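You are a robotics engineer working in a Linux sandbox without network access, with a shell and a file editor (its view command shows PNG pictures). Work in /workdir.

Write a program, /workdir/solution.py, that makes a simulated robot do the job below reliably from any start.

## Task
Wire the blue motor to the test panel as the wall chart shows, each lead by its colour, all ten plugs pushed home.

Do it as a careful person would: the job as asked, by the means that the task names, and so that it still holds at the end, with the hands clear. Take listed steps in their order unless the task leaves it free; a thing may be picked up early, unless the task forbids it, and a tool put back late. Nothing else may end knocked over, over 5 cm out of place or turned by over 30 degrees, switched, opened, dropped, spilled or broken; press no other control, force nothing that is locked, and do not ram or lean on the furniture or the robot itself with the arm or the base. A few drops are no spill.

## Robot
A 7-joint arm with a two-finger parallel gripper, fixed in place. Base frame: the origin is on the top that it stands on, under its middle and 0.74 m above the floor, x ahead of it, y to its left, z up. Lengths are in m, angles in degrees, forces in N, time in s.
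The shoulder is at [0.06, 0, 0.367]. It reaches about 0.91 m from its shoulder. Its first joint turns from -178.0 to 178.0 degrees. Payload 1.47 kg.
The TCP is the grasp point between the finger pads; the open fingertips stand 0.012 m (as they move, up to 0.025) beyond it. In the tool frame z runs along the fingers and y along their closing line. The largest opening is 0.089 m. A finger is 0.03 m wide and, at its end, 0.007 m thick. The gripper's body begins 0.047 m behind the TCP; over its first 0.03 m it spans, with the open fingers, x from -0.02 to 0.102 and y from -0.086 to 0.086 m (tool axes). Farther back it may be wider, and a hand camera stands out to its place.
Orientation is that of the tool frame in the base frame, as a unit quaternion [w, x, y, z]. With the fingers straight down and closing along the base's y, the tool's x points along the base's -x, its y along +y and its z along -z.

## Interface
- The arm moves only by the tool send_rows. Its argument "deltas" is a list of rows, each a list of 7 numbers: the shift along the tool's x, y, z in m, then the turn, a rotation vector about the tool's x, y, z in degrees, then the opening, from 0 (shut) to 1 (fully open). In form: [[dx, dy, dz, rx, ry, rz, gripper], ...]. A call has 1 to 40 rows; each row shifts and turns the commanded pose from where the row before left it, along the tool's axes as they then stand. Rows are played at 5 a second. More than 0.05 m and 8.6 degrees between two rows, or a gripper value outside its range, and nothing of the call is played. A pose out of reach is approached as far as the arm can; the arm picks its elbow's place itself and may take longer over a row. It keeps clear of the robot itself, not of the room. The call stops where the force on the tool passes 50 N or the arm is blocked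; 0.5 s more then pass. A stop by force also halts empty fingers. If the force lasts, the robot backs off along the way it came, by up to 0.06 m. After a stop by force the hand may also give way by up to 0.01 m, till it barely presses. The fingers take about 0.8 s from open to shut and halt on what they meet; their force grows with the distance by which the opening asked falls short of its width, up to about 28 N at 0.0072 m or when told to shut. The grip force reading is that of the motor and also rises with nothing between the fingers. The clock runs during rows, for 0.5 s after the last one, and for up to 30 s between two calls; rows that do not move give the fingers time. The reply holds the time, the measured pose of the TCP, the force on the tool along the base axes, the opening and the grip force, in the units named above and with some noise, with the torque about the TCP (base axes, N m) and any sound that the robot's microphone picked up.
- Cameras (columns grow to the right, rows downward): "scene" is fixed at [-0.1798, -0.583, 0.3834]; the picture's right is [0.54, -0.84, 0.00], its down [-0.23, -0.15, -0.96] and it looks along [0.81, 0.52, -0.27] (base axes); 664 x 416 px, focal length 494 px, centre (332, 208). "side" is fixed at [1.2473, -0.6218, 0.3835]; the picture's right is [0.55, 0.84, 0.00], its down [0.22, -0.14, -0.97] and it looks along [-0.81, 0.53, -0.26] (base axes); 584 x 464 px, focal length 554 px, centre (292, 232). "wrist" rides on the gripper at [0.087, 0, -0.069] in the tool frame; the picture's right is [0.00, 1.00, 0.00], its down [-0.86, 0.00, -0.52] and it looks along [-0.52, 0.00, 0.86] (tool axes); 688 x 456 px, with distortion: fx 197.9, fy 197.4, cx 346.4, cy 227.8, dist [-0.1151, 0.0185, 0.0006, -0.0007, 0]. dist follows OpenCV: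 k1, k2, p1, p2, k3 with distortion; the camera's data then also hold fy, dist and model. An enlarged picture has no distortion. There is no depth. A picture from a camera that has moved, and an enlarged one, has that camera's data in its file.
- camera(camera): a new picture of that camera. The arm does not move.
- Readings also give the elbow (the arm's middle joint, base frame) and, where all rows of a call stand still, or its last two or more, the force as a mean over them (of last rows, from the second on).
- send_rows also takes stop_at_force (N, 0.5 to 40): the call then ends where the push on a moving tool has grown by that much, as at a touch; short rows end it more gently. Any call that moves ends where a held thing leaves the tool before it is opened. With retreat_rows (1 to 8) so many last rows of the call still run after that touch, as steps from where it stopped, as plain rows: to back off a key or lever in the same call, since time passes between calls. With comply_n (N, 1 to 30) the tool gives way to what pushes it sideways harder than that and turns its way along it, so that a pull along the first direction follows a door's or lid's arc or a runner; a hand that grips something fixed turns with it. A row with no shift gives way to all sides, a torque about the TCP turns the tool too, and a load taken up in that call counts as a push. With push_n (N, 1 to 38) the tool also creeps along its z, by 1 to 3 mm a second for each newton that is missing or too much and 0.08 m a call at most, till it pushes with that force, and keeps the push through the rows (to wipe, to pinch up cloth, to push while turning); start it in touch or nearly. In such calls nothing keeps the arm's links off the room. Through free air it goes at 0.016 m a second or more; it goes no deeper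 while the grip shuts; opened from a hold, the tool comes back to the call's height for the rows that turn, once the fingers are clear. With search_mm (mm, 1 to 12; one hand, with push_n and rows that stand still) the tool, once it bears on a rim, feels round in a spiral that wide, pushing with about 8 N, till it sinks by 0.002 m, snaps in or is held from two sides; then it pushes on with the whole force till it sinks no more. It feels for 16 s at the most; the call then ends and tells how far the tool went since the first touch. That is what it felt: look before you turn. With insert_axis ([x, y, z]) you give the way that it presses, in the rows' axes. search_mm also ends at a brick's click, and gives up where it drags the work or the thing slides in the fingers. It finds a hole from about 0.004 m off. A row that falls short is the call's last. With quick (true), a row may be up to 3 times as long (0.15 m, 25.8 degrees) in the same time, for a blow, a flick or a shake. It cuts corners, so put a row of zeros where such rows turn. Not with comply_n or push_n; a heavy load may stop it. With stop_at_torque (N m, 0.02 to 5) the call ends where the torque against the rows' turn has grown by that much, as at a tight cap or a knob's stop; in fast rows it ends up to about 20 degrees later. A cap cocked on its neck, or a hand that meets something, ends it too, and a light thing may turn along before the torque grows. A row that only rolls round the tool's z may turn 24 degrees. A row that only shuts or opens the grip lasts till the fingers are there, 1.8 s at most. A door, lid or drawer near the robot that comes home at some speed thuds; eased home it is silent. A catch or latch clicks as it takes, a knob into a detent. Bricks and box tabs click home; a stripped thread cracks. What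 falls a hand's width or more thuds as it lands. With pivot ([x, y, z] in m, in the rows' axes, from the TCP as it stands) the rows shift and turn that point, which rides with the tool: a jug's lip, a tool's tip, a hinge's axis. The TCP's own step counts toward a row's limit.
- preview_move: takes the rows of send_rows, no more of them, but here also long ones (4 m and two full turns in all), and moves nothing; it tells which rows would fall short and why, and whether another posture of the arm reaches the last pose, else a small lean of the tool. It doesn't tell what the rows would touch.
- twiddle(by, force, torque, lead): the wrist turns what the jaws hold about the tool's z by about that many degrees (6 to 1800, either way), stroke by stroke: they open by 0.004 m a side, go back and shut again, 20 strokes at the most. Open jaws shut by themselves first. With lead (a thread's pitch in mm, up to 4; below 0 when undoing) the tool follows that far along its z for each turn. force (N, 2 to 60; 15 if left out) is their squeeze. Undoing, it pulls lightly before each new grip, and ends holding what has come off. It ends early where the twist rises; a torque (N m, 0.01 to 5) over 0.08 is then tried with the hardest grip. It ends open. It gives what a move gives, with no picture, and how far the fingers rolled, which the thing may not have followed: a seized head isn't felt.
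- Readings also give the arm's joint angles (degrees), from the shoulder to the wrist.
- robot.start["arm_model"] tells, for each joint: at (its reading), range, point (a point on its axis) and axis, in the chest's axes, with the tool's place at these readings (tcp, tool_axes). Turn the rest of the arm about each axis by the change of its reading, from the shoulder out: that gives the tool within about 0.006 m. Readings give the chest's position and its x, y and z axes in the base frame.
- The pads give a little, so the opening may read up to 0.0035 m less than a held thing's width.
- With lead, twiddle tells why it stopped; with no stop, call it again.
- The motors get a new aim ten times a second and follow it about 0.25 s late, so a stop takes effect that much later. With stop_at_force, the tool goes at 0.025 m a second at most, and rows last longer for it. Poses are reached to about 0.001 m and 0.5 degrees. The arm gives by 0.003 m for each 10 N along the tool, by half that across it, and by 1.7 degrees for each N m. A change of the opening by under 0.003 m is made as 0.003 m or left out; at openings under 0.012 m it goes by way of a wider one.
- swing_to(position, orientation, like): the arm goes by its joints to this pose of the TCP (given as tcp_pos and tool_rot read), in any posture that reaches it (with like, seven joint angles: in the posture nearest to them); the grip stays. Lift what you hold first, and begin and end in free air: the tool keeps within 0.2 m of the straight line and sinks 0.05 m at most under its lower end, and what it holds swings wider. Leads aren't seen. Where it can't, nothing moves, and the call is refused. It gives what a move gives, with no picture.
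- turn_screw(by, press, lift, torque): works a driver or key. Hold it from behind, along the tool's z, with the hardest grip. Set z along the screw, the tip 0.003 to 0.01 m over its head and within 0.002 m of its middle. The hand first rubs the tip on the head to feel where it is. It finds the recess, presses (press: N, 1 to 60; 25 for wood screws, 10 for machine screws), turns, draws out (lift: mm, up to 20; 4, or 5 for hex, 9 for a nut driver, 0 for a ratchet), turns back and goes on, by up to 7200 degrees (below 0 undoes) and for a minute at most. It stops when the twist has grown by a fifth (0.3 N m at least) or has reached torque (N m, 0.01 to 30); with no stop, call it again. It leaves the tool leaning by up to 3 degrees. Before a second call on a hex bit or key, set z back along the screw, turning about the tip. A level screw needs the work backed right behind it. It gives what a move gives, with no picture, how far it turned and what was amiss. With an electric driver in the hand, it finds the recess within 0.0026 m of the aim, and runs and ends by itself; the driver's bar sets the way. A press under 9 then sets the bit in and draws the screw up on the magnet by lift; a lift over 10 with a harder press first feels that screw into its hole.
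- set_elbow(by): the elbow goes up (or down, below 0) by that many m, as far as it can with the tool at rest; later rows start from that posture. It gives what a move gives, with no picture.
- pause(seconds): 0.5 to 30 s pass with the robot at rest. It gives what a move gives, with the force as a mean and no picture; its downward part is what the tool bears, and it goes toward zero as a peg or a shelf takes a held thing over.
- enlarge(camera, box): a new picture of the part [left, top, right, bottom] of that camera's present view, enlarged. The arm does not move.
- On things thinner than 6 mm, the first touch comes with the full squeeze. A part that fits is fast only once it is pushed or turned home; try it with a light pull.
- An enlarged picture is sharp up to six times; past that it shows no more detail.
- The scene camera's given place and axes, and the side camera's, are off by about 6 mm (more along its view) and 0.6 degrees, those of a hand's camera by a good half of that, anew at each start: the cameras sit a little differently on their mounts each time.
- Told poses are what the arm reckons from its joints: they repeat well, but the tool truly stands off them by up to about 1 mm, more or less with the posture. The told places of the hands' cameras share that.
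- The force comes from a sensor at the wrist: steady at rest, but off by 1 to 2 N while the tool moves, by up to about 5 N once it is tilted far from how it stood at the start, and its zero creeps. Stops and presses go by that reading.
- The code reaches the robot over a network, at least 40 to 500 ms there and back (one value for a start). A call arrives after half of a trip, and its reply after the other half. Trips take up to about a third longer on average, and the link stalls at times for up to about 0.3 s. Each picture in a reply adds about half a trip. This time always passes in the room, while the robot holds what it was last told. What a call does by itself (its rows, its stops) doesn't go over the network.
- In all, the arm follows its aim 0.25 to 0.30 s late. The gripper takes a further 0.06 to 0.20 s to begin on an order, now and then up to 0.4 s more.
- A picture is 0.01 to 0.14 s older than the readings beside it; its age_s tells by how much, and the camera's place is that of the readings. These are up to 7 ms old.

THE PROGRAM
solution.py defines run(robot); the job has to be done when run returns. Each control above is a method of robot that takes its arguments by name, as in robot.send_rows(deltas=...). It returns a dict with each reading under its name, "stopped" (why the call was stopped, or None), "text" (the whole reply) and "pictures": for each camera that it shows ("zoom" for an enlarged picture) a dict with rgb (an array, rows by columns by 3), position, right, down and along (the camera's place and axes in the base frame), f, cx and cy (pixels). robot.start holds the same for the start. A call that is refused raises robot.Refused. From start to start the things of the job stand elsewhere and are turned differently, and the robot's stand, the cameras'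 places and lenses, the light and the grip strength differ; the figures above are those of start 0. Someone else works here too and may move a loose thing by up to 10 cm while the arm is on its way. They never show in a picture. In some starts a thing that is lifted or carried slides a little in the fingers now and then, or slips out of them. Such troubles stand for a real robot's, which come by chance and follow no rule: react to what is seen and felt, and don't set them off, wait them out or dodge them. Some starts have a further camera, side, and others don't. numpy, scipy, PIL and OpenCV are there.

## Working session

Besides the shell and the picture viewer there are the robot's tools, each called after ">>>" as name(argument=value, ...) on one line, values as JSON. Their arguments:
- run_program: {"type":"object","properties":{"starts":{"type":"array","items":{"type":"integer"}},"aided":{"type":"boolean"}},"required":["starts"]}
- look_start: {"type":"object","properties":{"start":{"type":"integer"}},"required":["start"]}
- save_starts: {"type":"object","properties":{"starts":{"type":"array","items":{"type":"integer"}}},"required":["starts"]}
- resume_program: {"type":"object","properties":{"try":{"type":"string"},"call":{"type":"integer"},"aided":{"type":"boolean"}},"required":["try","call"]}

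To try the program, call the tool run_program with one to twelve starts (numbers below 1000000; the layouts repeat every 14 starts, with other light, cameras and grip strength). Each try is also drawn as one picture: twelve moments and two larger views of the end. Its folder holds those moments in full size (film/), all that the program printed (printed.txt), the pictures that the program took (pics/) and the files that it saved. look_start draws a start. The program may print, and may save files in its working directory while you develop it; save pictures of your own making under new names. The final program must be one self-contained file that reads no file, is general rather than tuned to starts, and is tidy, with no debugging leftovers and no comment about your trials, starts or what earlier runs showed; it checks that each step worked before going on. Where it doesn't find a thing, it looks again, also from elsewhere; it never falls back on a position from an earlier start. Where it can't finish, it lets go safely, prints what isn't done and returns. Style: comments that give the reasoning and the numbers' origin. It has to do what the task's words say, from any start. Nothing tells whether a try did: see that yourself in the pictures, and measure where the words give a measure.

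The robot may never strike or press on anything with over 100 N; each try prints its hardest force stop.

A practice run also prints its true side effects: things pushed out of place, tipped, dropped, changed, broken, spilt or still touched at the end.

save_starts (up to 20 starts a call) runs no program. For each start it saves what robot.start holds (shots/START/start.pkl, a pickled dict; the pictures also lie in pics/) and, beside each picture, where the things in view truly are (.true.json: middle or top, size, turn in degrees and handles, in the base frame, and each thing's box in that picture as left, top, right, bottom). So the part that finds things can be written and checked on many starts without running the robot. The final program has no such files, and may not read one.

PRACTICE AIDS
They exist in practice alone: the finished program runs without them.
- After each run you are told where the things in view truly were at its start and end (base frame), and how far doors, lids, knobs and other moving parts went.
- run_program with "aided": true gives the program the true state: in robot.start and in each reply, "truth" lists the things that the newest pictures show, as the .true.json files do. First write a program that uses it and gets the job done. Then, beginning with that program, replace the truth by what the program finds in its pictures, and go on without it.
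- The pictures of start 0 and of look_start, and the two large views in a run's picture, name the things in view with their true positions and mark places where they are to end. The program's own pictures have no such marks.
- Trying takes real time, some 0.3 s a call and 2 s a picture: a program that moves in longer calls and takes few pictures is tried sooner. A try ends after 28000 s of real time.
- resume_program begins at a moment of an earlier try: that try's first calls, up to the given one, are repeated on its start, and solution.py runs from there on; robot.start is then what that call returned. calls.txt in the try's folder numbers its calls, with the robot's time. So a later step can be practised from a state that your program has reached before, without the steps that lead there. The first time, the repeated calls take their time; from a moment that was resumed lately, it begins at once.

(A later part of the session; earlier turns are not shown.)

View /workdir/v/m_wrist0.png

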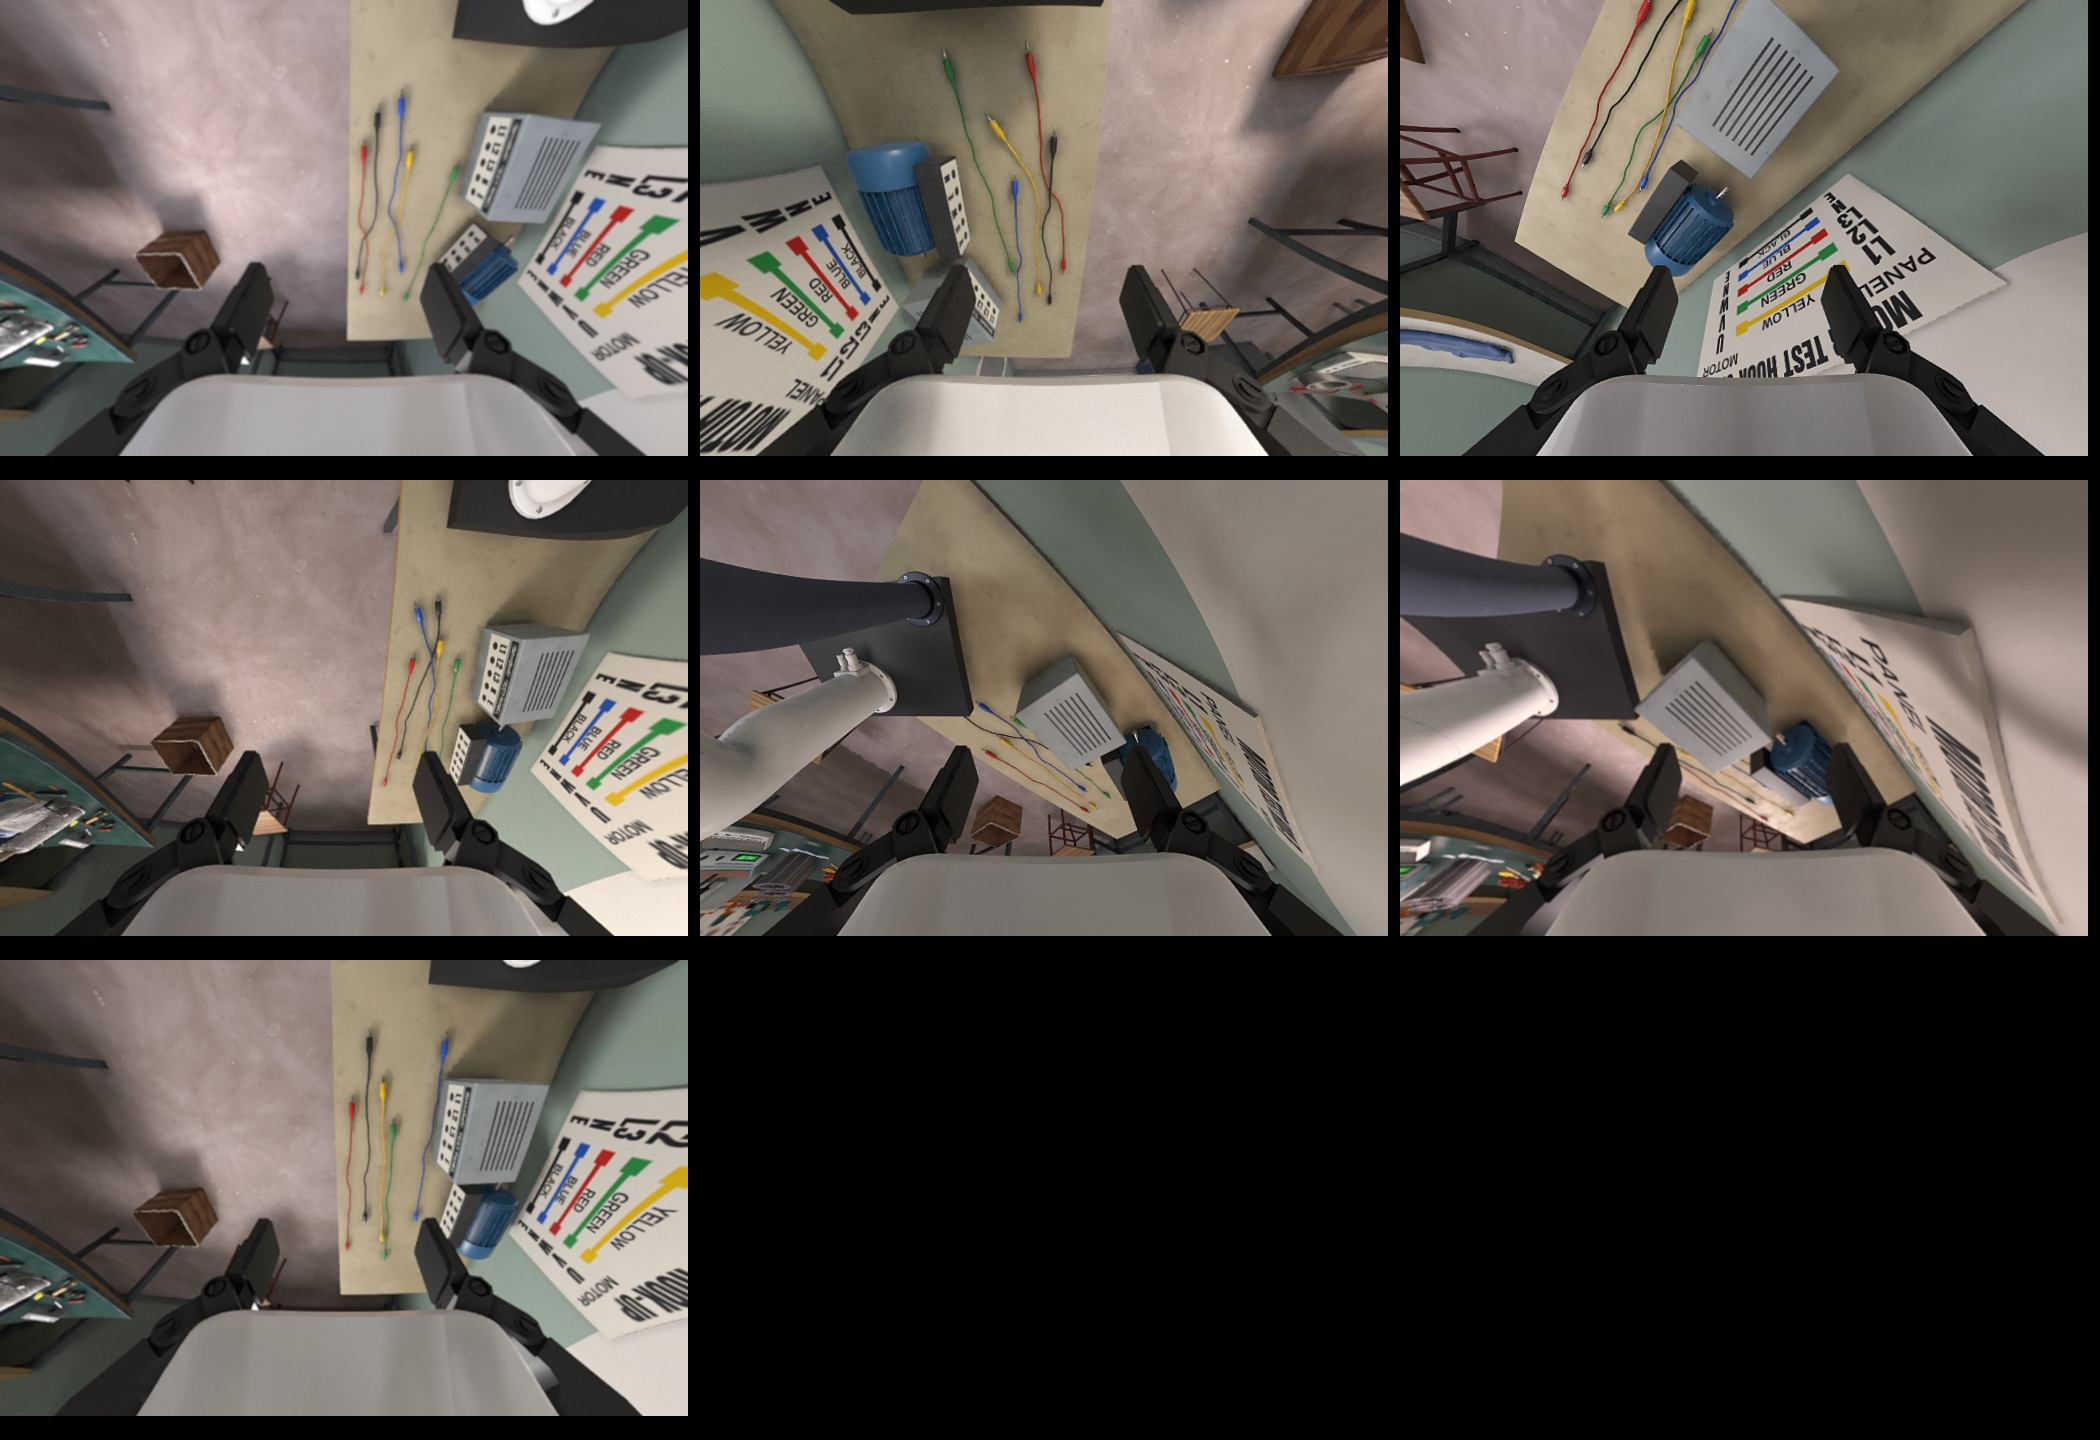

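```bash
cd /workdir; python3 -c "
import json,numpy as np
for s in range(14):
    T={}
    for ss in [s,s+14]:
      for c in ['scene','side','wrist']:
        try:
          for t in json.load(open(f'shots/{ss}/pics/000_{c}.true.json'))['things']:
            if 'plug' not in t['name'] and 'lead' not in t['name']: T[t['name']]=t
        except FileNotFoundError: pass
    for t in T.values(): print(s,t)
"
python3 -c "
from PIL import Image
im=Image.open('shots/8/pics/000_scene.png').crop((200,160,560,410)).resize((1440,1000),Image.LANCZOS); im.save('v/a.png')"
```

```text
0 {'name': 'grey test panel', 'centre': [0.35, 0.065, 0.07], 'size': [0.204, 0.15, 0.14], 'yaw': -2.0, 'tilt': 0, 'foot_top_z': [0.0, 0.14], 'box': [376, 34, 519, 184]}
1 {'name': 'rewound blue motor', 'centre': [0.44, -0.118, 0.07], 'size': [0.246, 0.174, 0.14], 'yaw': 178.0, 'tilt': 0, 'foot_top_z': [0.0, 0.14], 'box': [143, 138, 273, 260]}
2 {'name': 'grey test panel', 'centre': [0.32, -0.156, 0.07], 'size': [0.204, 0.15, 0.14], 'yaw': -37.0, 'tilt': 0, 'foot_top_z': [0.0, 0.14], 'box': [376, 222, 493, 331]}
3 {'name': 'grey test panel', 'centre': [0.402, 0.119, 0.07], 'size': [0.204, 0.15, 0.14], 'yaw': 8.0, 'tilt': 0, 'foot_top_z': [0.0, 0.14], 'box': [449, 142, 594, 275]}
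4 {'name': 'grey test panel', 'centre': [0.147, 0.445, 0.07], 'size': [0.204, 0.15, 0.14], 'yaw': 37.0, 'tilt': 0, 'foot_top_z': [0.0, 0.14], 'box': [354, -29, 524, 176]}
5 {'name': 'grey test panel', 'centre': [0.124, 0.364, 0.07], 'size': [0.204, 0.15, 0.14], 'yaw': 38.0, 'tilt': 0, 'foot_top_z': [0.0, 0.14], 'box': [219, 101, 390, 267]}
7 {'name': 'grey test panel', 'centre': [0.384, -0.152, 0.07], 'size': [0.204, 0.15, 0.14], 'yaw': -51.0, 'tilt': 0, 'foot_top_z': [0.0, 0.14], 'box': [338, 122, 494, 272]}
8 {'name': 'grey test panel', 'centre': [0.35, 0.042, 0.07], 'size': [0.204, 0.15, 0.14], 'yaw': 5.0, 'tilt': 0, 'foot_top_z': [0.0, 0.14], 'box': [202, 82, 340, 231]}
9 {'name': 'grey test panel', 'centre': [0.37, -0.148, 0.07], 'size': [0.204, 0.15, 0.14], 'yaw': -45.0, 'tilt': 0, 'foot_top_z': [0.0, 0.14], 'box': [368, 136, 506, 270]}
10 {'name': 'rewound blue motor', 'centre': [0.428, -0.129, 0.07], 'size': [0.246, 0.174, 0.14], 'yaw': 168.0, 'tilt': 0, 'foot_top_z': [0.0, 0.14], 'box': [178, 56, 306, 216]}
12 {'name': 'grey test panel', 'centre': [0.13, 0.461, 0.07], 'size': [0.204, 0.15, 0.14], 'yaw': 51.0, 'tilt': 0, 'foot_top_z': [0.0, 0.14], 'box': [319, 126, 454, 256]}
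```

View /workdir/v/a.png

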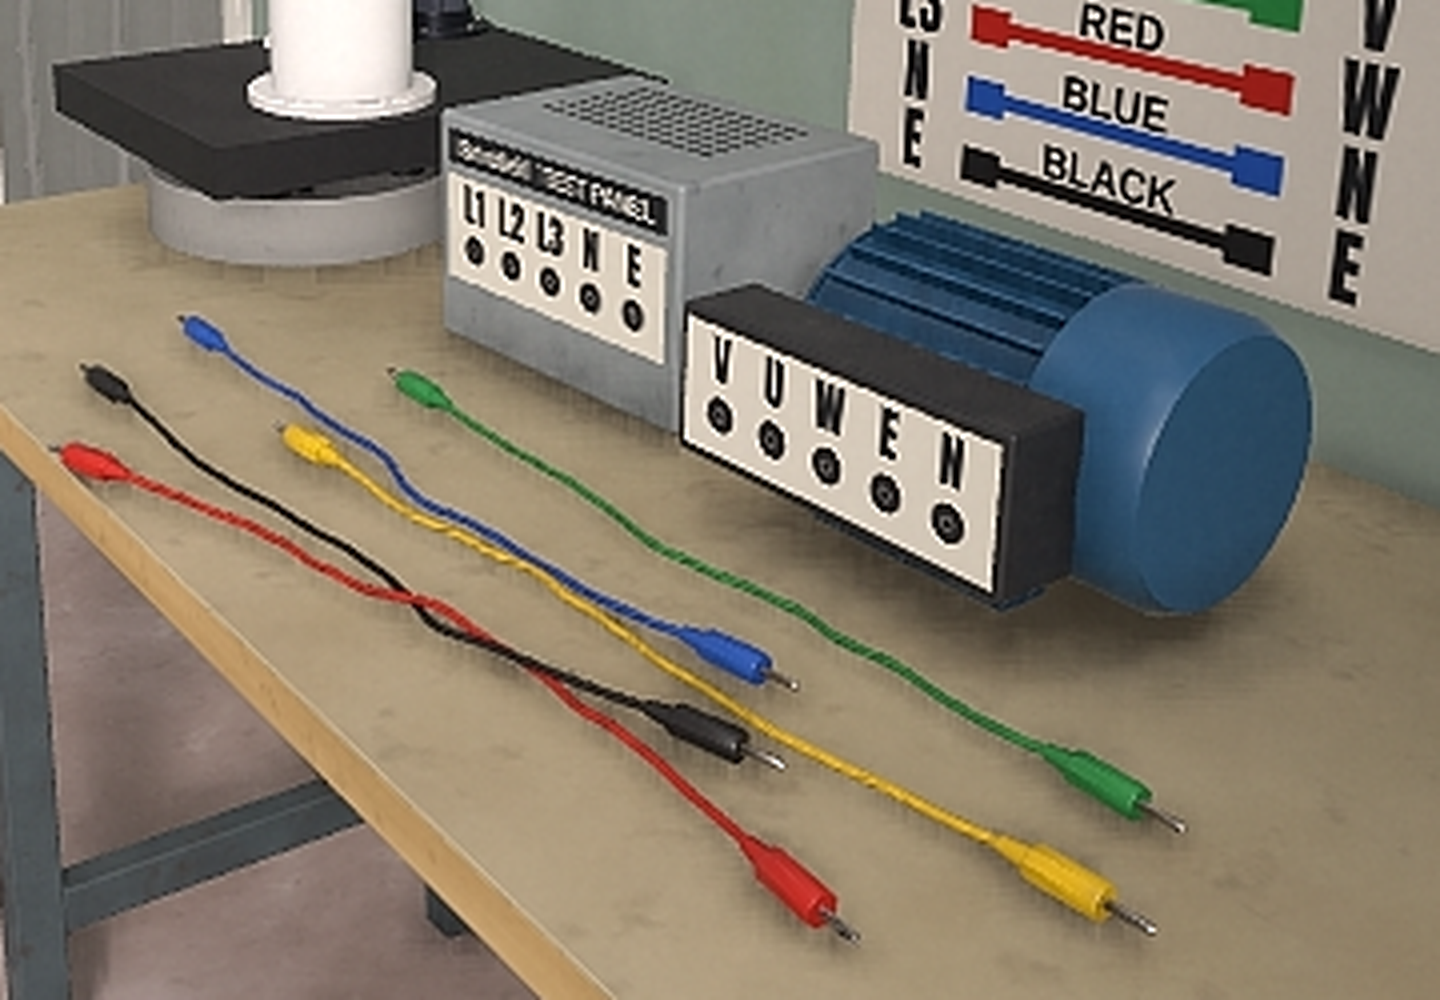

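```bash
mkdir -p /workdir/dev; cd /workdir; cat > dev/base0.py <<'EOF'
import numpy as np, cv2, pickle, time
from scipy.spatial.transform import Rotation as Rot

def quat_R(q): return Rot.from_quat([q[1],q[2],q[3],q[0]]).as_matrix()
def R_quat(R):
    x,y,z,w=Rot.from_matrix(R).as_quat(); return [float(w),float(x),float(y),float(z)]
def toolR(yaw,tilt):
    """pin (tool -x) points along yaw; tool z leans towards the pin by tilt"""
    a=np.array([np.cos(np.radians(yaw)),np.sin(np.radians(yaw)),0]); up=np.array([0,0,1.])
    t=np.radians(tilt)
    z=-up*np.cos(t)+a*np.sin(t); x=-a*np.cos(t)-up*np.sin(t)
    return np.column_stack([x,np.cross(z,x),z])
class Arm:
    def __init__(s,robot):
        s.r=robot; s.last=robot.start; s.g=1.0; s.n=0
    @property
    def p(s): return np.array(s.last['tcp_pos'],float)
    @property
    def R(s): return quat_R(s.last['tool_rot'])
    def rows(s,p,R,step=0.04,ang=8,p0=None,R0=None):
        p0=s.p if p0 is None else p0; R0=s.R if R0 is None else R0
        rv=Rot.from_matrix(R0.T@R).as_rotvec()
        n=max(1,int(np.ceil(max(np.linalg.norm(p-p0)/step,np.degrees(np.linalg.norm(rv))/ang))))
        out=[]
        for i in range(n):
            Ri=R0@Rot.from_rotvec(rv*i/n).as_matrix()
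            out.append([*map(float,Ri.T@(p-p0)/n),*map(float,np.degrees(rv)/n),s.g])
        return out
    def go(s,p,R=None,step=0.04,**k):
        p=np.array(p,float); R=s.R if R is None else R
        rows=s.rows(p,R,step)
        for i in range(0,len(rows),40):
            t=time.time()
            s.last=s.r.send_rows(deltas=rows[i:i+40],**k)
        print('go',np.round(p,4),'err mm',np.round((s.p-p)*1000,1),'ang',np.round(np.degrees(Rot.from_matrix(R.T@s.R).magnitude()),2),'F',s.last['force'],'J',s.last['joint angles'],s.last['stopped'],list(s.last['pictures']),'t',s.last['clock'],round(time.time()-t,1))
        return s.last
    def grip(s,g):
        s.g=g; s.last=s.r.send_rows(deltas=[[0,0,0,0,0,0,g]]); print('grip',g,s.last['finger_gap'],s.last['gripper_force'],s.last['force']); return s.last
def project(pic,P):
    d=np.asarray(P,float)-pic['position']
    x,y,z=d@pic['right'],d@pic['down'],d@pic['along']
    x,y=x/z,y/z
    if 'dist' in pic:
        k1,k2,p1,p2,k3=pic['dist']; r2=x*x+y*y; k=1+k1*r2+k2*r2*r2+k3*r2**3
        x,y=x*k+2*p1*x*y+p2*(r2+2*x*x), y*k+p1*(r2+2*y*y)+2*p2*x*y
    return np.stack([pic['f']*x+pic['cx'],pic.get('fy',pic['f'])*y+pic['cy']],-1)
def zoom(robot,cam,pic,P,half):
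    u,v=project(pic,P); h,w=pic['rgb'].shape[:2]
    hv=half*h/w
    u=np.clip(u,half,w-half); v=np.clip(v,hv,h-hv)
    r=robot.enlarge(camera=cam,box=[int(u-half),int(v-hv),int(u+half),int(v+hv)])
    return r
EOF
cat > dev/e1.py <<'EOF'
def run(robot):
    import os
    print(os.getcwd(),os.listdir('.'), os.path.exists('/workdir/dev'))
    a=Arm(robot)
    print([m for m in dir(robot) if not m.startswith('_')])
    print(robot.start.get('truth'))
    a.go([0.42,-0.2,0.25],toolR(-60,0))
    a.go([0.42,-0.2,0.2],toolR(-140,0))
    print(a.last['text'])
    a.g=0.15
    a.go([0.42,-0.2,0.16],toolR(-122,0))
    r=zoom(robot,'side',robot.start['pictures']['side'],a.p+[0,0,0.09],110)
    print(r['text']); print({k:(v if k!='rgb' else v.shape) for k,v in r['pictures']['zoom'].items()})
    r=zoom(robot,'scene',robot.start['pictures']['scene'],a.p+[0,0,0.09],120)
    a.go([0.42,-0.2,0.16],toolR(150,0))
    r=zoom(robot,'side',robot.start['pictures']['side'],a.p+[0,0,0.09],110)
    a.g=1.0
    a.go([0.36,-0.13,0.10],toolR(90,15))
    r=robot.camera(camera='wrist'); pic=r['pictures']['wrist']
    print(r['text'])
    r=zoom(robot,'wrist',pic,[0.35,-0.01,0.07],115)
    print({k:(v if k!='rgb' else v.shape) for k,v in r['pictures']['zoom'].items()})
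    print(r.get('truth'))
    r=zoom(robot,'wrist',pic,[0.35,-0.01,0.07],57)
    a.go([0.62,-0.13,0.10],toolR(90,15))
    r=robot.camera(camera='wrist'); pic=r['pictures']['wrist']
    print(r.get('truth'))
    r=zoom(robot,'wrist',pic,[0.62,-0.01,0.07],115)
    print(robot.preview_move(deltas=[[0,0.3,0,0,0,0,1]]))
EOF
cat dev/base0.py dev/e1.py > solution.py
```

```text
(no output)
```

>>> run_program(starts=[0], aided=true)

```text
start 0: the program ran to its end; ended at 21 s after 15 calls; force stops 0; side effects: none; picture: runs/002_start0/film.png
truly, at the start (base frame, m): red test lead middle [0.574, -0.255, 0.003]; red plug middle [0.344, -0.266, 0.006], turned -88.0 degrees; red plug middle [0.805, -0.252, 0.006], turned -98.0 degrees; black test lead middle [0.504, -0.243, 0.005]; black plug middle [0.273, -0.239, 0.006], turned 90.0 degrees; black plug middle [0.733, -0.268, 0.006], turned -91.0 degrees; yellow test lead middle [0.584, -0.173, 0.003]; yellow plug middle [0.353, -0.157, 0.006], turned -105.0 degrees; yellow plug middle [0.814, -0.177, 0.006], turned -150.0 degrees; blue test lead middle [0.473, -0.173, 0.004]; blue plug middle [0.244, -0.191, 0.006], turned 92.0 degrees; blue plug middle [0.699, -0.129, 0.006], turned -79.0 degrees; green test lead middle [0.618, -0.063, 0.003]; green plug middle [0.386, -0.038, 0.006], turned -153.0 degrees; green plug middle [0.85, -0.086, 0.006], turned -116.0 degrees
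truly, at the end (base frame, m): red test lead middle [0.574, -0.255, 0.003]; red plug middle [0.344, -0.266, 0.006], turned -88.0 degrees; red plug middle [0.805, -0.252, 0.006], turned -98.0 degrees; black test lead middle [0.504, -0.243, 0.005]; black plug middle [0.273, -0.239, 0.006], turned 90.0 degrees; black plug middle [0.733, -0.268, 0.006], turned -91.0 degrees; yellow test lead middle [0.584, -0.173, 0.003]; yellow plug middle [0.353, -0.157, 0.006], turned -105.0 degrees; yellow plug middle [0.814, -0.177, 0.006], turned -150.0 degrees; blue test lead middle [0.473, -0.173, 0.004]; blue plug middle [0.244, -0.191, 0.006], turned 92.0 degrees; blue plug middle [0.699, -0.129, 0.006], turned -79.0 degrees; green test lead middle [0.618, -0.063, 0.003]; green plug middle [0.386, -0.038, 0.006], turned -153.0 degrees; green plug middle [0.85, -0.086, 0.006], turned -116.0 degrees; rewound blue motor middle [0.632, 0.069, 0.07], turned -27.0 degrees
d', 'centre': [0.574, -0.255, 0.003], 'corners': [[0.372, -0.265, 0.007], [0.777, -0.25, 0.007], [0.777, -0.25, 0.007], [0.372, -0.265, 0.007]], 'top_z': 0.007}, {'name': 'red plug', 'centre': [0.344, -0.266, 0.006], 'size': [0.013, 0.013, 0.06], 'yaw': -88.0, 'tilt': 90, 'foot_top_z': [0.0, 0.013]}, {'name': 'red plug', 'centre': [0.805, -0.252, 0.006], 'size': [0.013, 0.013, 0.06], 'yaw': -98.0, 'tilt': 90, 'foot_top_z': [0.0, 0.013]}, {'name': 'black test lead', 'centre': [0.504, -0.243, 0.005], 'corners': [[0.705, -0.268, 0.006], [0.705, -0.268, 0.006], [0.301, -0.239, 0.006], [0.301, -0.239, 0.006]], 'top_z': 0.011}, {'name': 'black plug', 'centre': [0.273, -0.239, 0.006], 'size': [0.013, 0.013, 0.06], 'yaw': 90.0, 'tilt': 90, 'foot_top_z': [-0.003, 0.016]}, {'name': 'black plug', 'centre': [0.733, -0.268, 0.006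], 'size': [0.013, 0.013, 0.06], 'yaw': -91.0, 'tilt': 90, 'foot_top_z': [-0.003, 0.016]}, {'name': 'yellow test lead', 'centre': [0.584, -0.173, 0.003], 'corners': [[0.786, -0.178, 0.007], [0.786, -0.178, 0.007], [0.381, -0.157, 0.007], [0.381, -0.157, 0.007]], 'top_z': 0.007}, {'name': 'yellow plug', 'centre': [0.353, -0.157, 0.006], 'size': [0.013, 0.013, 0.06], 'yaw': -105.0, 'tilt': 90, 'foot_top_z': [0.0, 0.013]}, {'name': 'yellow plug', 'centre': [0.814, -0.177, 0.006], 'size': [0.013, 0.013, 0.06], 'yaw': -150.0, 'tilt': 90, 'foot_top_z': [0.0, 0.013]}, {'name': 'blue test lead', 'centre': [0.473, -0.173, 0.004], 'corners': [[0.271, -0.188, 0.007], [0.672, -0.134, 0.007], [0.672, -0.134, 0.007], [0.271, -0.188, 0.007]], 'top_z': 0.007}, {'name': 'blue plug', 'centre': [0.244, -0.191, 0.006], 'size': [0.013, 0.013, 0.06], 'yaw': 92.0, 'tilt': 90, 'foot_top_z': [0.0, 0.013]}, {'name': 'blue plug', 'centre': [0.699, -0.129, 0.006], 'size': [0.013, 0.013, 0.06], 'yaw': -79.0, 'tilt': 90, 'foot_top_z': [0.0, 0.013]}, {'name': 'green test lead', 'centre': [0.618, -0.063, 0.003], 'corners': [[0.822, -0.084, 0.006], [0.822, -0.084, 0.006], [0.414, -0.041, 0.006], [0.414, -0.041, 0.006]], 'top_z': 0.006}, {'name': 'green plug', 'centre': [0.386, -0.038, 0.006], 'size': [0.013, 0.013, 0.06], 'yaw': -153.0, 'tilt': 90, 'foot_top_z': [0.0, 0.013]}, {'name': 'green plug', 'centre': [0.85, -0.086, 0.006], 'size': [0.013, 0.013, 0.06], 'yaw': -116.0, 'tilt': 90, 'foot_top_z': [0.0, 0.013]}, {'name': 'rewound blue motor', 'centre': [0.632, 0.069, 0.07], 'size': [0.246, 0.174, 0.14], 'yaw': -27.0, 'tilt': 0, 'foot_top_z': [0.0, 0.14]}], 'pictures': {}}
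```

```bash
cd /workdir; ls runs/002_start0 runs/002_start0/pics; cut -c1-420 runs/002_start0/printed.txt; cut -c1-150 runs/002_start0/calls.txt
```

```text
runs/002_start0:
calls.txt
film
film.png
pics
printed.txt
solution.py

runs/002_start0/pics:
000_scene.json
000_scene.png
000_side.json
000_side.png
000_wrist.json
000_wrist.png
005_zoom.json
005_zoom.png
006_zoom.json
006_zoom.png
008_zoom.json
008_zoom.png
011_wrist.json
011_wrist.png
012_zoom.json
012_zoom.png
013_zoom.json
013_zoom.png
015_wrist.json
015_wrist.png
016_zoom.json
016_zoom.png
/workdir/runs/002_start0 ['.link', 'solution.py', 'printed.txt', 'pics'] True
['Refused', 'start']
[{'name': 'red test lead', 'centre': [0.574, -0.255, 0.003], 'corners': [[0.372, -0.265, 0.007], [0.777, -0.25, 0.007], [0.777, -0.25, 0.007], [0.372, -0.265, 0.007]], 'top_z': 0.007}, {'name': 'red plug', 'centre': [0.344, -0.266, 0.006], 'size': [0.013, 0.013, 0.06], 'yaw': -88.0, 'tilt': 90, 'foot_top_z': [0.0, 0.013]}, {'name': 'red plug', 'centre': [0.805, -0.252, 0.006], 'size': [0.013, 0.013, 0.06], 'yaw': -98
go [ 0.42 -0.2   0.25] err mm [-0.5  0.1 -0.8] ang 0.32 F [0.1, -0.1, -0.1] J [-117.4, -42.6, 80.0, 132.5, 46.6, 65.9, 175.5] None [] t 2.7 1.2
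go [ 0.42 -0.2   0.2 ] err mm [ 1.2  2.8 46. ] ang 72.02 F [-0.1, -0.1, 0.0] J [-121.7, -57.9, 78.9, 131.0, 58.5, 77.4, 175.7] stopped in row 3: the arm was blocked; the commanded pose is now the measured one [] t 4.2 0.7
clock: 4.2
tcp_pos: [0.4212, -0.1972, 0.246]
tool_rot: [-0.003, 0.559, 0.829, 0.003]
force: [-0.1, -0.1, 0.0]
torque: [0.02, 0.0, -0.01]
finger_gap: 0.0889
gripper_force: 0.1
joint angles: [-121.7, -57.9, 78.9, 131.0, 58.5, 77.4, 175.7]
elbow: [0.232, 0.179, 0.5309]
out of reach, approached as far as the arm can: row 3 (row 3: joint 2, 7 at its end (1 is at the shoulder); short by 0.003 m and 4.0 degrees)
joints allow a turn about the tool's z of: [0.0, -360.0]
the upper arm leant on something, up to 54 N
chest position: [-0.0001, -0.0, 0.3671]
chest axes: [[1.0, 0.0, 0.0], [0.0, 1.0, 0.0], [0.0, 0.0, 1.0]]
stops so far: 1
stopped in row 3: the arm was blocked; the commanded pose is now the measured one
go [ 0.42 -0.2   0.16] err mm [ 1.1  2.7 85.9] ang 53.51 F [0.1, -0.1, -0.1] J [-122.0, -58.5, 78.8, 130.9, 59.0, 78.1, 175.8] stopped in row 2: the arm was blocked (upper arm on something outside); the commanded pose is now the measured one [] t 5.3 0.5
2.65 times; it has an f, cx and cy of its own
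{'position': array([ 1.2473, -0.6218,  0.3835]), 'right': array([0.5465, 0.8374, 0.    ]), 'down': array([ 0.2192, -0.1431, -0.9651]), 'along': array([-0.8082,  0.5275, -0.2618]), 'f': 1468.2, 'cx': 448.4, 'cy': 551.5, 'age_s': 0.032, 'rgb': (464, 584, 3)}
go [ 0.42 -0.2   0.16] err mm [  0.5 -13.4  87.8] ang 138.81 F [0.2, 0.0, 0.1] J [-126.3, -61.0, 78.5, 129.5, 61.8, 81.1, 175.0] stopped in row 2: the arm was blocked (upper arm on something outside); the commanded pose is now the measured one [] t 8.8 1.1
go [ 0.36 -0.13  0.1 ] err mm [-0.5  0.5  0.2] ang 0.26 F [0.2, -0.2, -0.2] J [-132.2, -34.6, 106.8, 146.5, 64.3, 53.8, 11.8] None [] t 14.5 2.3
taken
{'position': array([ 0.3601, -0.2306,  0.1432]), 'right': array([-1.    ,  0.0021,  0.0029]), 'down': array([0.0036, 0.6918, 0.7221]), 'along': array([-5.000e-04,  7.221e-01, -6.918e-01]), 'f': 506.2, 'cx': 315.9, 'cy': -39.0, 'age_s': 0.033, 'rgb': (452, 688, 3)}
[{'name': 'red test lead', 'centre': [0.574, -0.255, 0.003], 'corners': [[0.372, -0.265, 0.007], [0.777, -0.25, 0.007], [0.777, -0.25, 0.007], [0.372, -0.265, 0.007]], 'top_z': 0.007}, {'name': 'red plug', 'centre': [0.344, -0.266, 0.006], 'size': [0.013, 0.013, 0.06], 'yaw': -88.0, 'tilt': 90, 'foot_top_z': [0.0, 0.013]}, {'name': 'red plug', 'centre': [0.805, -0.252, 0.006], 'size': [0.013, 0.013, 0.06], 'yaw': -98
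go [ 0.62 -0.13  0.1 ] err mm [0.5 0.9 0.5] ang 0.09 F [0.1, -0.5, -0.1] J [-156.8, -58.7, 125.1, 92.9, 65.1, 70.6, 36.1] None [] t 18.9 1.1
[{'name': 'red test lead', 'centre': [0.574, -0.255, 0.003], 'corners': [[0.372, -0.265, 0.007], [0.777, -0.25, 0.007], [0.777, -0.25, 0.007], [0.372, -0.265, 0.007]], 'top_z': 0.007}, {'name': 'red plug', 'centre': [0.344, -0.266, 0.006], 'size': [0.013, 0.013, 0.06], 'yaw': -88.0, 'tilt': 90, 'foot_top_z': [0.0, 0.013]}, {'name': 'red plug', 'centre': [0.805, -0.252, 0.006], 'size': [0.013, 0.013, 0.06], 'yaw': -98
{'stopped': None, 'text': 'every row is in reach', 'every row is in reach': '', 'truth': [{'name': 'red test lead', 'centre': [0.574, -0.255, 0.003], 'corners': [[0.372, -0.265, 0.007], [0.777, -0.25, 0.007], [0.777, -0.25, 0.007], [0.372, -0.265, 0.007]], 'top_z': 0.007}, {'name': 'red plug', 'centre': [0.344, -0.266, 0.006], 'size': [0.013, 0.013, 0.06], 'yaw': -88.0, 'tilt': 90, 'foot_top_z': [0.0, 0.013]}, {'name
1 2.7 s send_rows
2 4.2 s send_rows
3 5.3 s send_rows
4 5.7 s enlarge
5 6.3 s enlarge
6 8.8 s send_rows
7 9.2 s enlarge
8 14.5 s send_rows
9 14.9 s camera
10 15.6 s enlarge
11 16.2 s enlarge
12 18.9 s send_rows
13 19.3 s camera
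14 19.9 s enlarge
15 20.5 s preview_move
```

```bash
cd /workdir; cat > dev/mont.py <<'EOF'
import sys
from PIL import Image, ImageDraw
def mont(files,out,cols=2,scale=1.0):
    ims=[Image.open(f).convert('RGB') for f in files]
    ims=[i.resize((int(i.width*scale),int(i.height*scale)),Image.LANCZOS) for i in ims]
    w=max(i.width for i in ims); h=max(i.height for i in ims)
    W=Image.new('RGB',(w*cols,h*((len(ims)+cols-1)//cols)))
    for k,(i,f) in enumerate(zip(ims,files)):
        W.paste(i,((k%cols)*w,(k//cols)*h)); ImageDraw.Draw(W).text(((k%cols)*w+3,(k//cols)*h+3),f.split('/')[-1],fill=(255,0,255))
    W.save(out)
if __name__=='__main__':
    mont(sys.argv[3:],'/workdir/v/a.png',int(sys.argv[1]),float(sys.argv[2]))
EOF
cd runs/002_start0/pics; python3 /workdir/dev/mont.py 2 1 005_zoom.png 006_zoom.png 011_wrist.png 012_zoom.png 013_zoom.png 016_zoom.png
```

```text
(no output)
```

View /workdir/v/a.png

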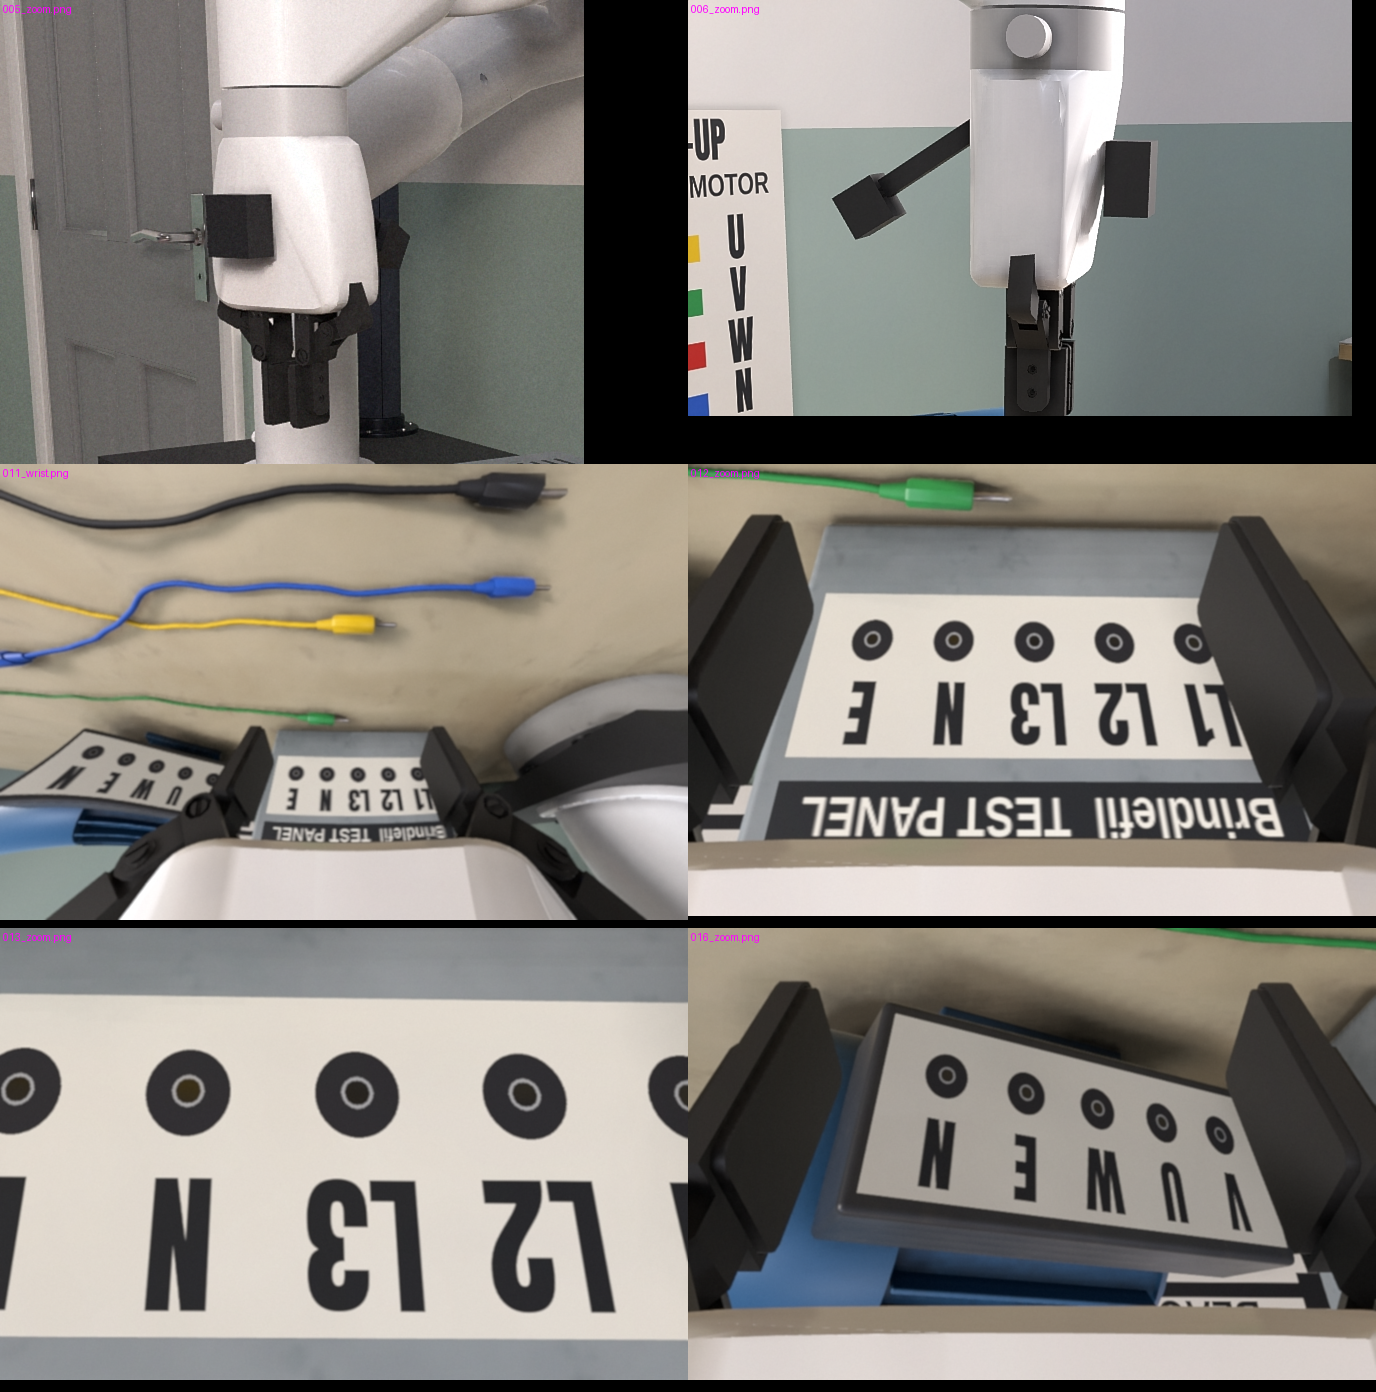

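View /workdir/runs/002_start0/film.png

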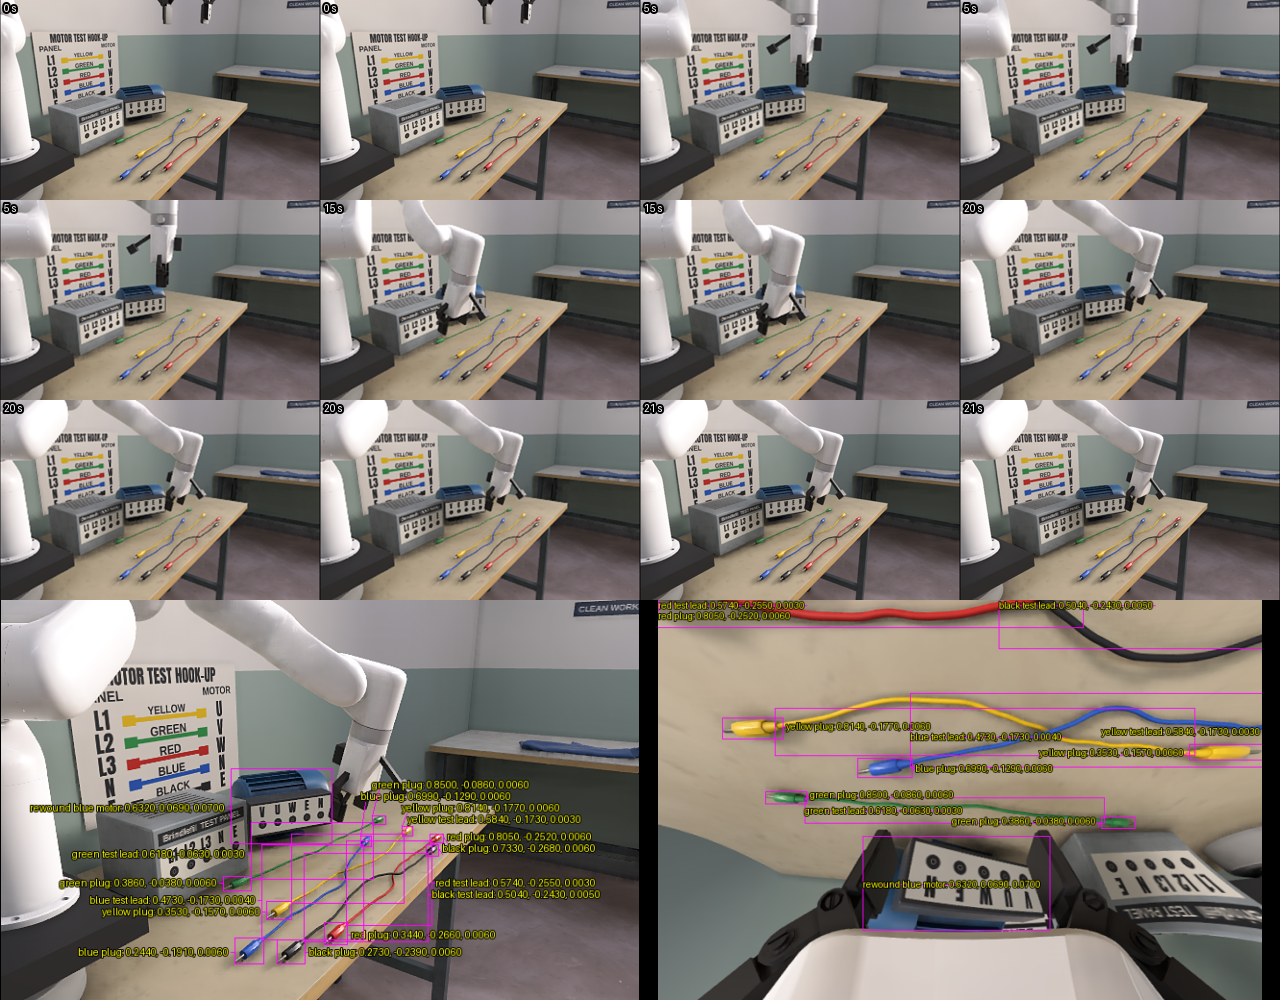

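```bash
cd /workdir; cat > dev/util.py <<'EOF'
import json, numpy as np, cv2, sys
sys.path.insert(0,'/workdir/dev')
from base0 import *
def load(f):
    f=f.replace('.png','')
    d=json.load(open(f+'.json'))
    for k in ('position','right','down','along','dist'):
        if k in d: d[k]=np.array(d[k],float)
    d['rgb']=cv2.imread(f+'.png')[:,:,::-1].copy()
    return d
def rays(pic,uv):
    uv=np.asarray(uv,float).reshape(-1,2)
    if 'dist' in pic:
        K=np.array([[pic['f'],0,pic['cx']],[0,pic.get('fy',pic['f']),pic['cy']],[0,0,1]])
        xy=cv2.undistortPointsIter(uv[:,None],K,pic['dist'],None,None,(3,50,1e-9))[:,0]
    else: xy=(uv-[pic['cx'],pic['cy']])/pic['f']
    return xy[:,:1]*pic['right']+xy[:,1:]*pic['down']+pic['along']
def onplane(pic,uv,p0,n):
    d=rays(pic,uv); t=((np.array(p0)-pic['position'])@n)/(d@n); return pic['position']+d*t[:,None]
EOF
python3 - <<'EOF'
import sys; sys.path.insert(0,'/workdir/dev')
from util import *
np.set_printoptions(precision=4,suppress=True)
pic=load('runs/002_start0/pics/006_zoom')
p=np.array([0.4211,-0.1973,0.2459]); R=quat_R([-0.003, 0.559, 0.829, 0.003])
print(R.T@pic['along'])
pts={'body bl':(972,283),'body br':(1068,283),'body br2':(1092,268),'box bl':(1104,217),'box br':(1153,217),'box tr':(1155,141),'cam bot':(856,239),'cam left':(832,199),'cam right':(905,213),'finger l':(1005,400),'finger r':(1060,400),'flange l':(971,40),'flange r':(1124,40)}
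for k,uv in pts.items():
    P=onplane(pic,[uv[0]-688,uv[1]],p,R[:,1]); print(k,(P-p)@R)
pic=load('runs/002_start0/pics/012_zoom')
n=np.array([np.sin(np.radians(-2)),-np.cos(np.radians(-2)),0]); c=np.array([0.35,0.065,0.07])+0.075*n
P=onplane(pic,np.array([(872,640),(954,641),(1034,642),(1114,643),(1194,643),(826,593),(786,757),(934,641),(974,641)])-[688,464],c,n); print(P)
pic=load('runs/002_start0/pics/016_zoom')
n=np.array([np.sin(np.radians(-27)),-np.cos(np.radians(-27)),0]); c=np.array([0.632,0.069,0.07])+0.087*n
P=onplane(pic,np.array([(946,1076),(1026,1093),(1097,1109),(1161,1122),(1220,1135),(896,1015),(857,1192),(1288,1250),(890,1003),(840,1205)])-[688,928],c,n); print(P, (P-c)@np.array([-n[1],n[0],0]))
pic=load('runs/002_start0/pics/012_zoom')
P=onplane(pic,np.array([(1012,498),(974,495),(906,492),(880,490),(940,478),(940,508)])-[688,464],[0,0,0.0065],np.array([0,0,1.])); print(P)
# plate
for s,uvs in [(4,[(272,235),(250,97),(105,165)]),(0,[(453,37)]),(3,[(447,46)])]:
    pic=load(f'shots/{s}/pics/000_wrist')
    for z in (0.06,0.08,0.1): print(s,z,onplane(pic,uvs,[0,0,z],np.array([0,0,1.])).tolist())
EOF
python3 dev/mont.py 2 1.3 shots/4/pics/000_wrist.png shots/13/pics/000_scene.png shots/10/pics/000_scene.png shots/7/pics/000_scene.png
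```

```text
[0.1739 0.9455 0.2753]
body bl [[ 0.0274  0.     -0.0516]]
body br [[-0.0236  0.     -0.0531]]
body br2 [[-0.036  -0.     -0.0612]]
box bl [[-0.0416  0.     -0.0872]]
box br [[-0.0666  0.     -0.0877]]
box tr [[-0.0663  0.     -0.1249]]
cam bot [[ 0.0902  0.     -0.0729]]
cam left [[ 0.1028  0.     -0.0934]]
cam right [[ 0.0632  0.     -0.087 ]]
finger l [[0.0094 0.     0.0102]]
finger r [[-0.0204  0.      0.0089]]
flange l [[ 0.0275  0.     -0.1728]]
flange r [[-0.0495  0.     -0.1727]]
[[ 0.4163 -0.0124  0.0603]
 [ 0.3816 -0.0111  0.0604]
 [ 0.3474 -0.01    0.0605]
 [ 0.313  -0.0088  0.0606]
 [ 0.2783 -0.0075  0.0602]
 [ 0.4406 -0.0132  0.0396]
 [ 0.4401 -0.0132  0.1026]
 [ 0.3901 -0.0114  0.0604]
 [ 0.3731 -0.0109  0.0603]]
[[ 0.6539 -0.0398  0.0598]
 [ 0.623  -0.024   0.0599]
 [ 0.5925 -0.0085  0.0603]
 [ 0.5621  0.007   0.0602]
 [ 0.5313  0.0227  0.0605]
 [ 0.675  -0.0506  0.0395]
 [ 0.6753 -0.0507  0.1022]
 [ 0.5101  0.0335  0.1038]
 [ 0.678  -0.0521  0.035 ]
 [ 0.6791 -0.0526  0.1062]] [ 0.0689  0.0342 -0.     -0.0341 -0.0687  0.0926  0.093  -0.0925  0.096
  0.0972]
[[ 0.3564 -0.0394  0.0065]
 [ 0.3737 -0.0418  0.0065]
 [ 0.4044 -0.0443  0.0065]
 [ 0.4159 -0.0459  0.0065]
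 [ 0.3881 -0.0545  0.0065]
 [ 0.3902 -0.0316  0.0065]]
4 0.06 [[0.1650016104261445, 0.2073648448642167, 0.06], [-0.13256456471200123, 0.2178184414398508, 0.06], [-0.027063097529053032, -0.16708455264710648, 0.06]]
4 0.08 [[0.1518977406998059, 0.2164971289928163, 0.08000000000000002], [-0.13092648867969997, 0.22643283621617724, 0.08000000000000002], [-0.030651747639082613, -0.1394013942301084, 0.08000000000000002]]
4 0.1 [[0.13879387097346732, 0.2256294131214159, 0.09999999999999998], [-0.1292884126473987, 0.23504723099250366, 0.09999999999999998], [-0.03424039774911218, -0.1117182358131103, 0.09999999999999998]]
0 0.06 [[0.13176050864804154, -0.12294238287315659, 0.06]]
0 0.08 [[0.13795870837695723, -0.1316900486819804, 0.08000000000000002]]
0 0.1 [[0.14415690810587295, -0.14043771449080417, 0.10000000000000003]]
3 0.06 [[0.13668098276857987, -0.12980118630483894, 0.06]]
3 0.08 [[0.1422407613953524, -0.1381464218380563, 0.08000000000000002]]
3 0.1 [[0.1478005400221249, -0.14649165737127365, 0.09999999999999998]]
```

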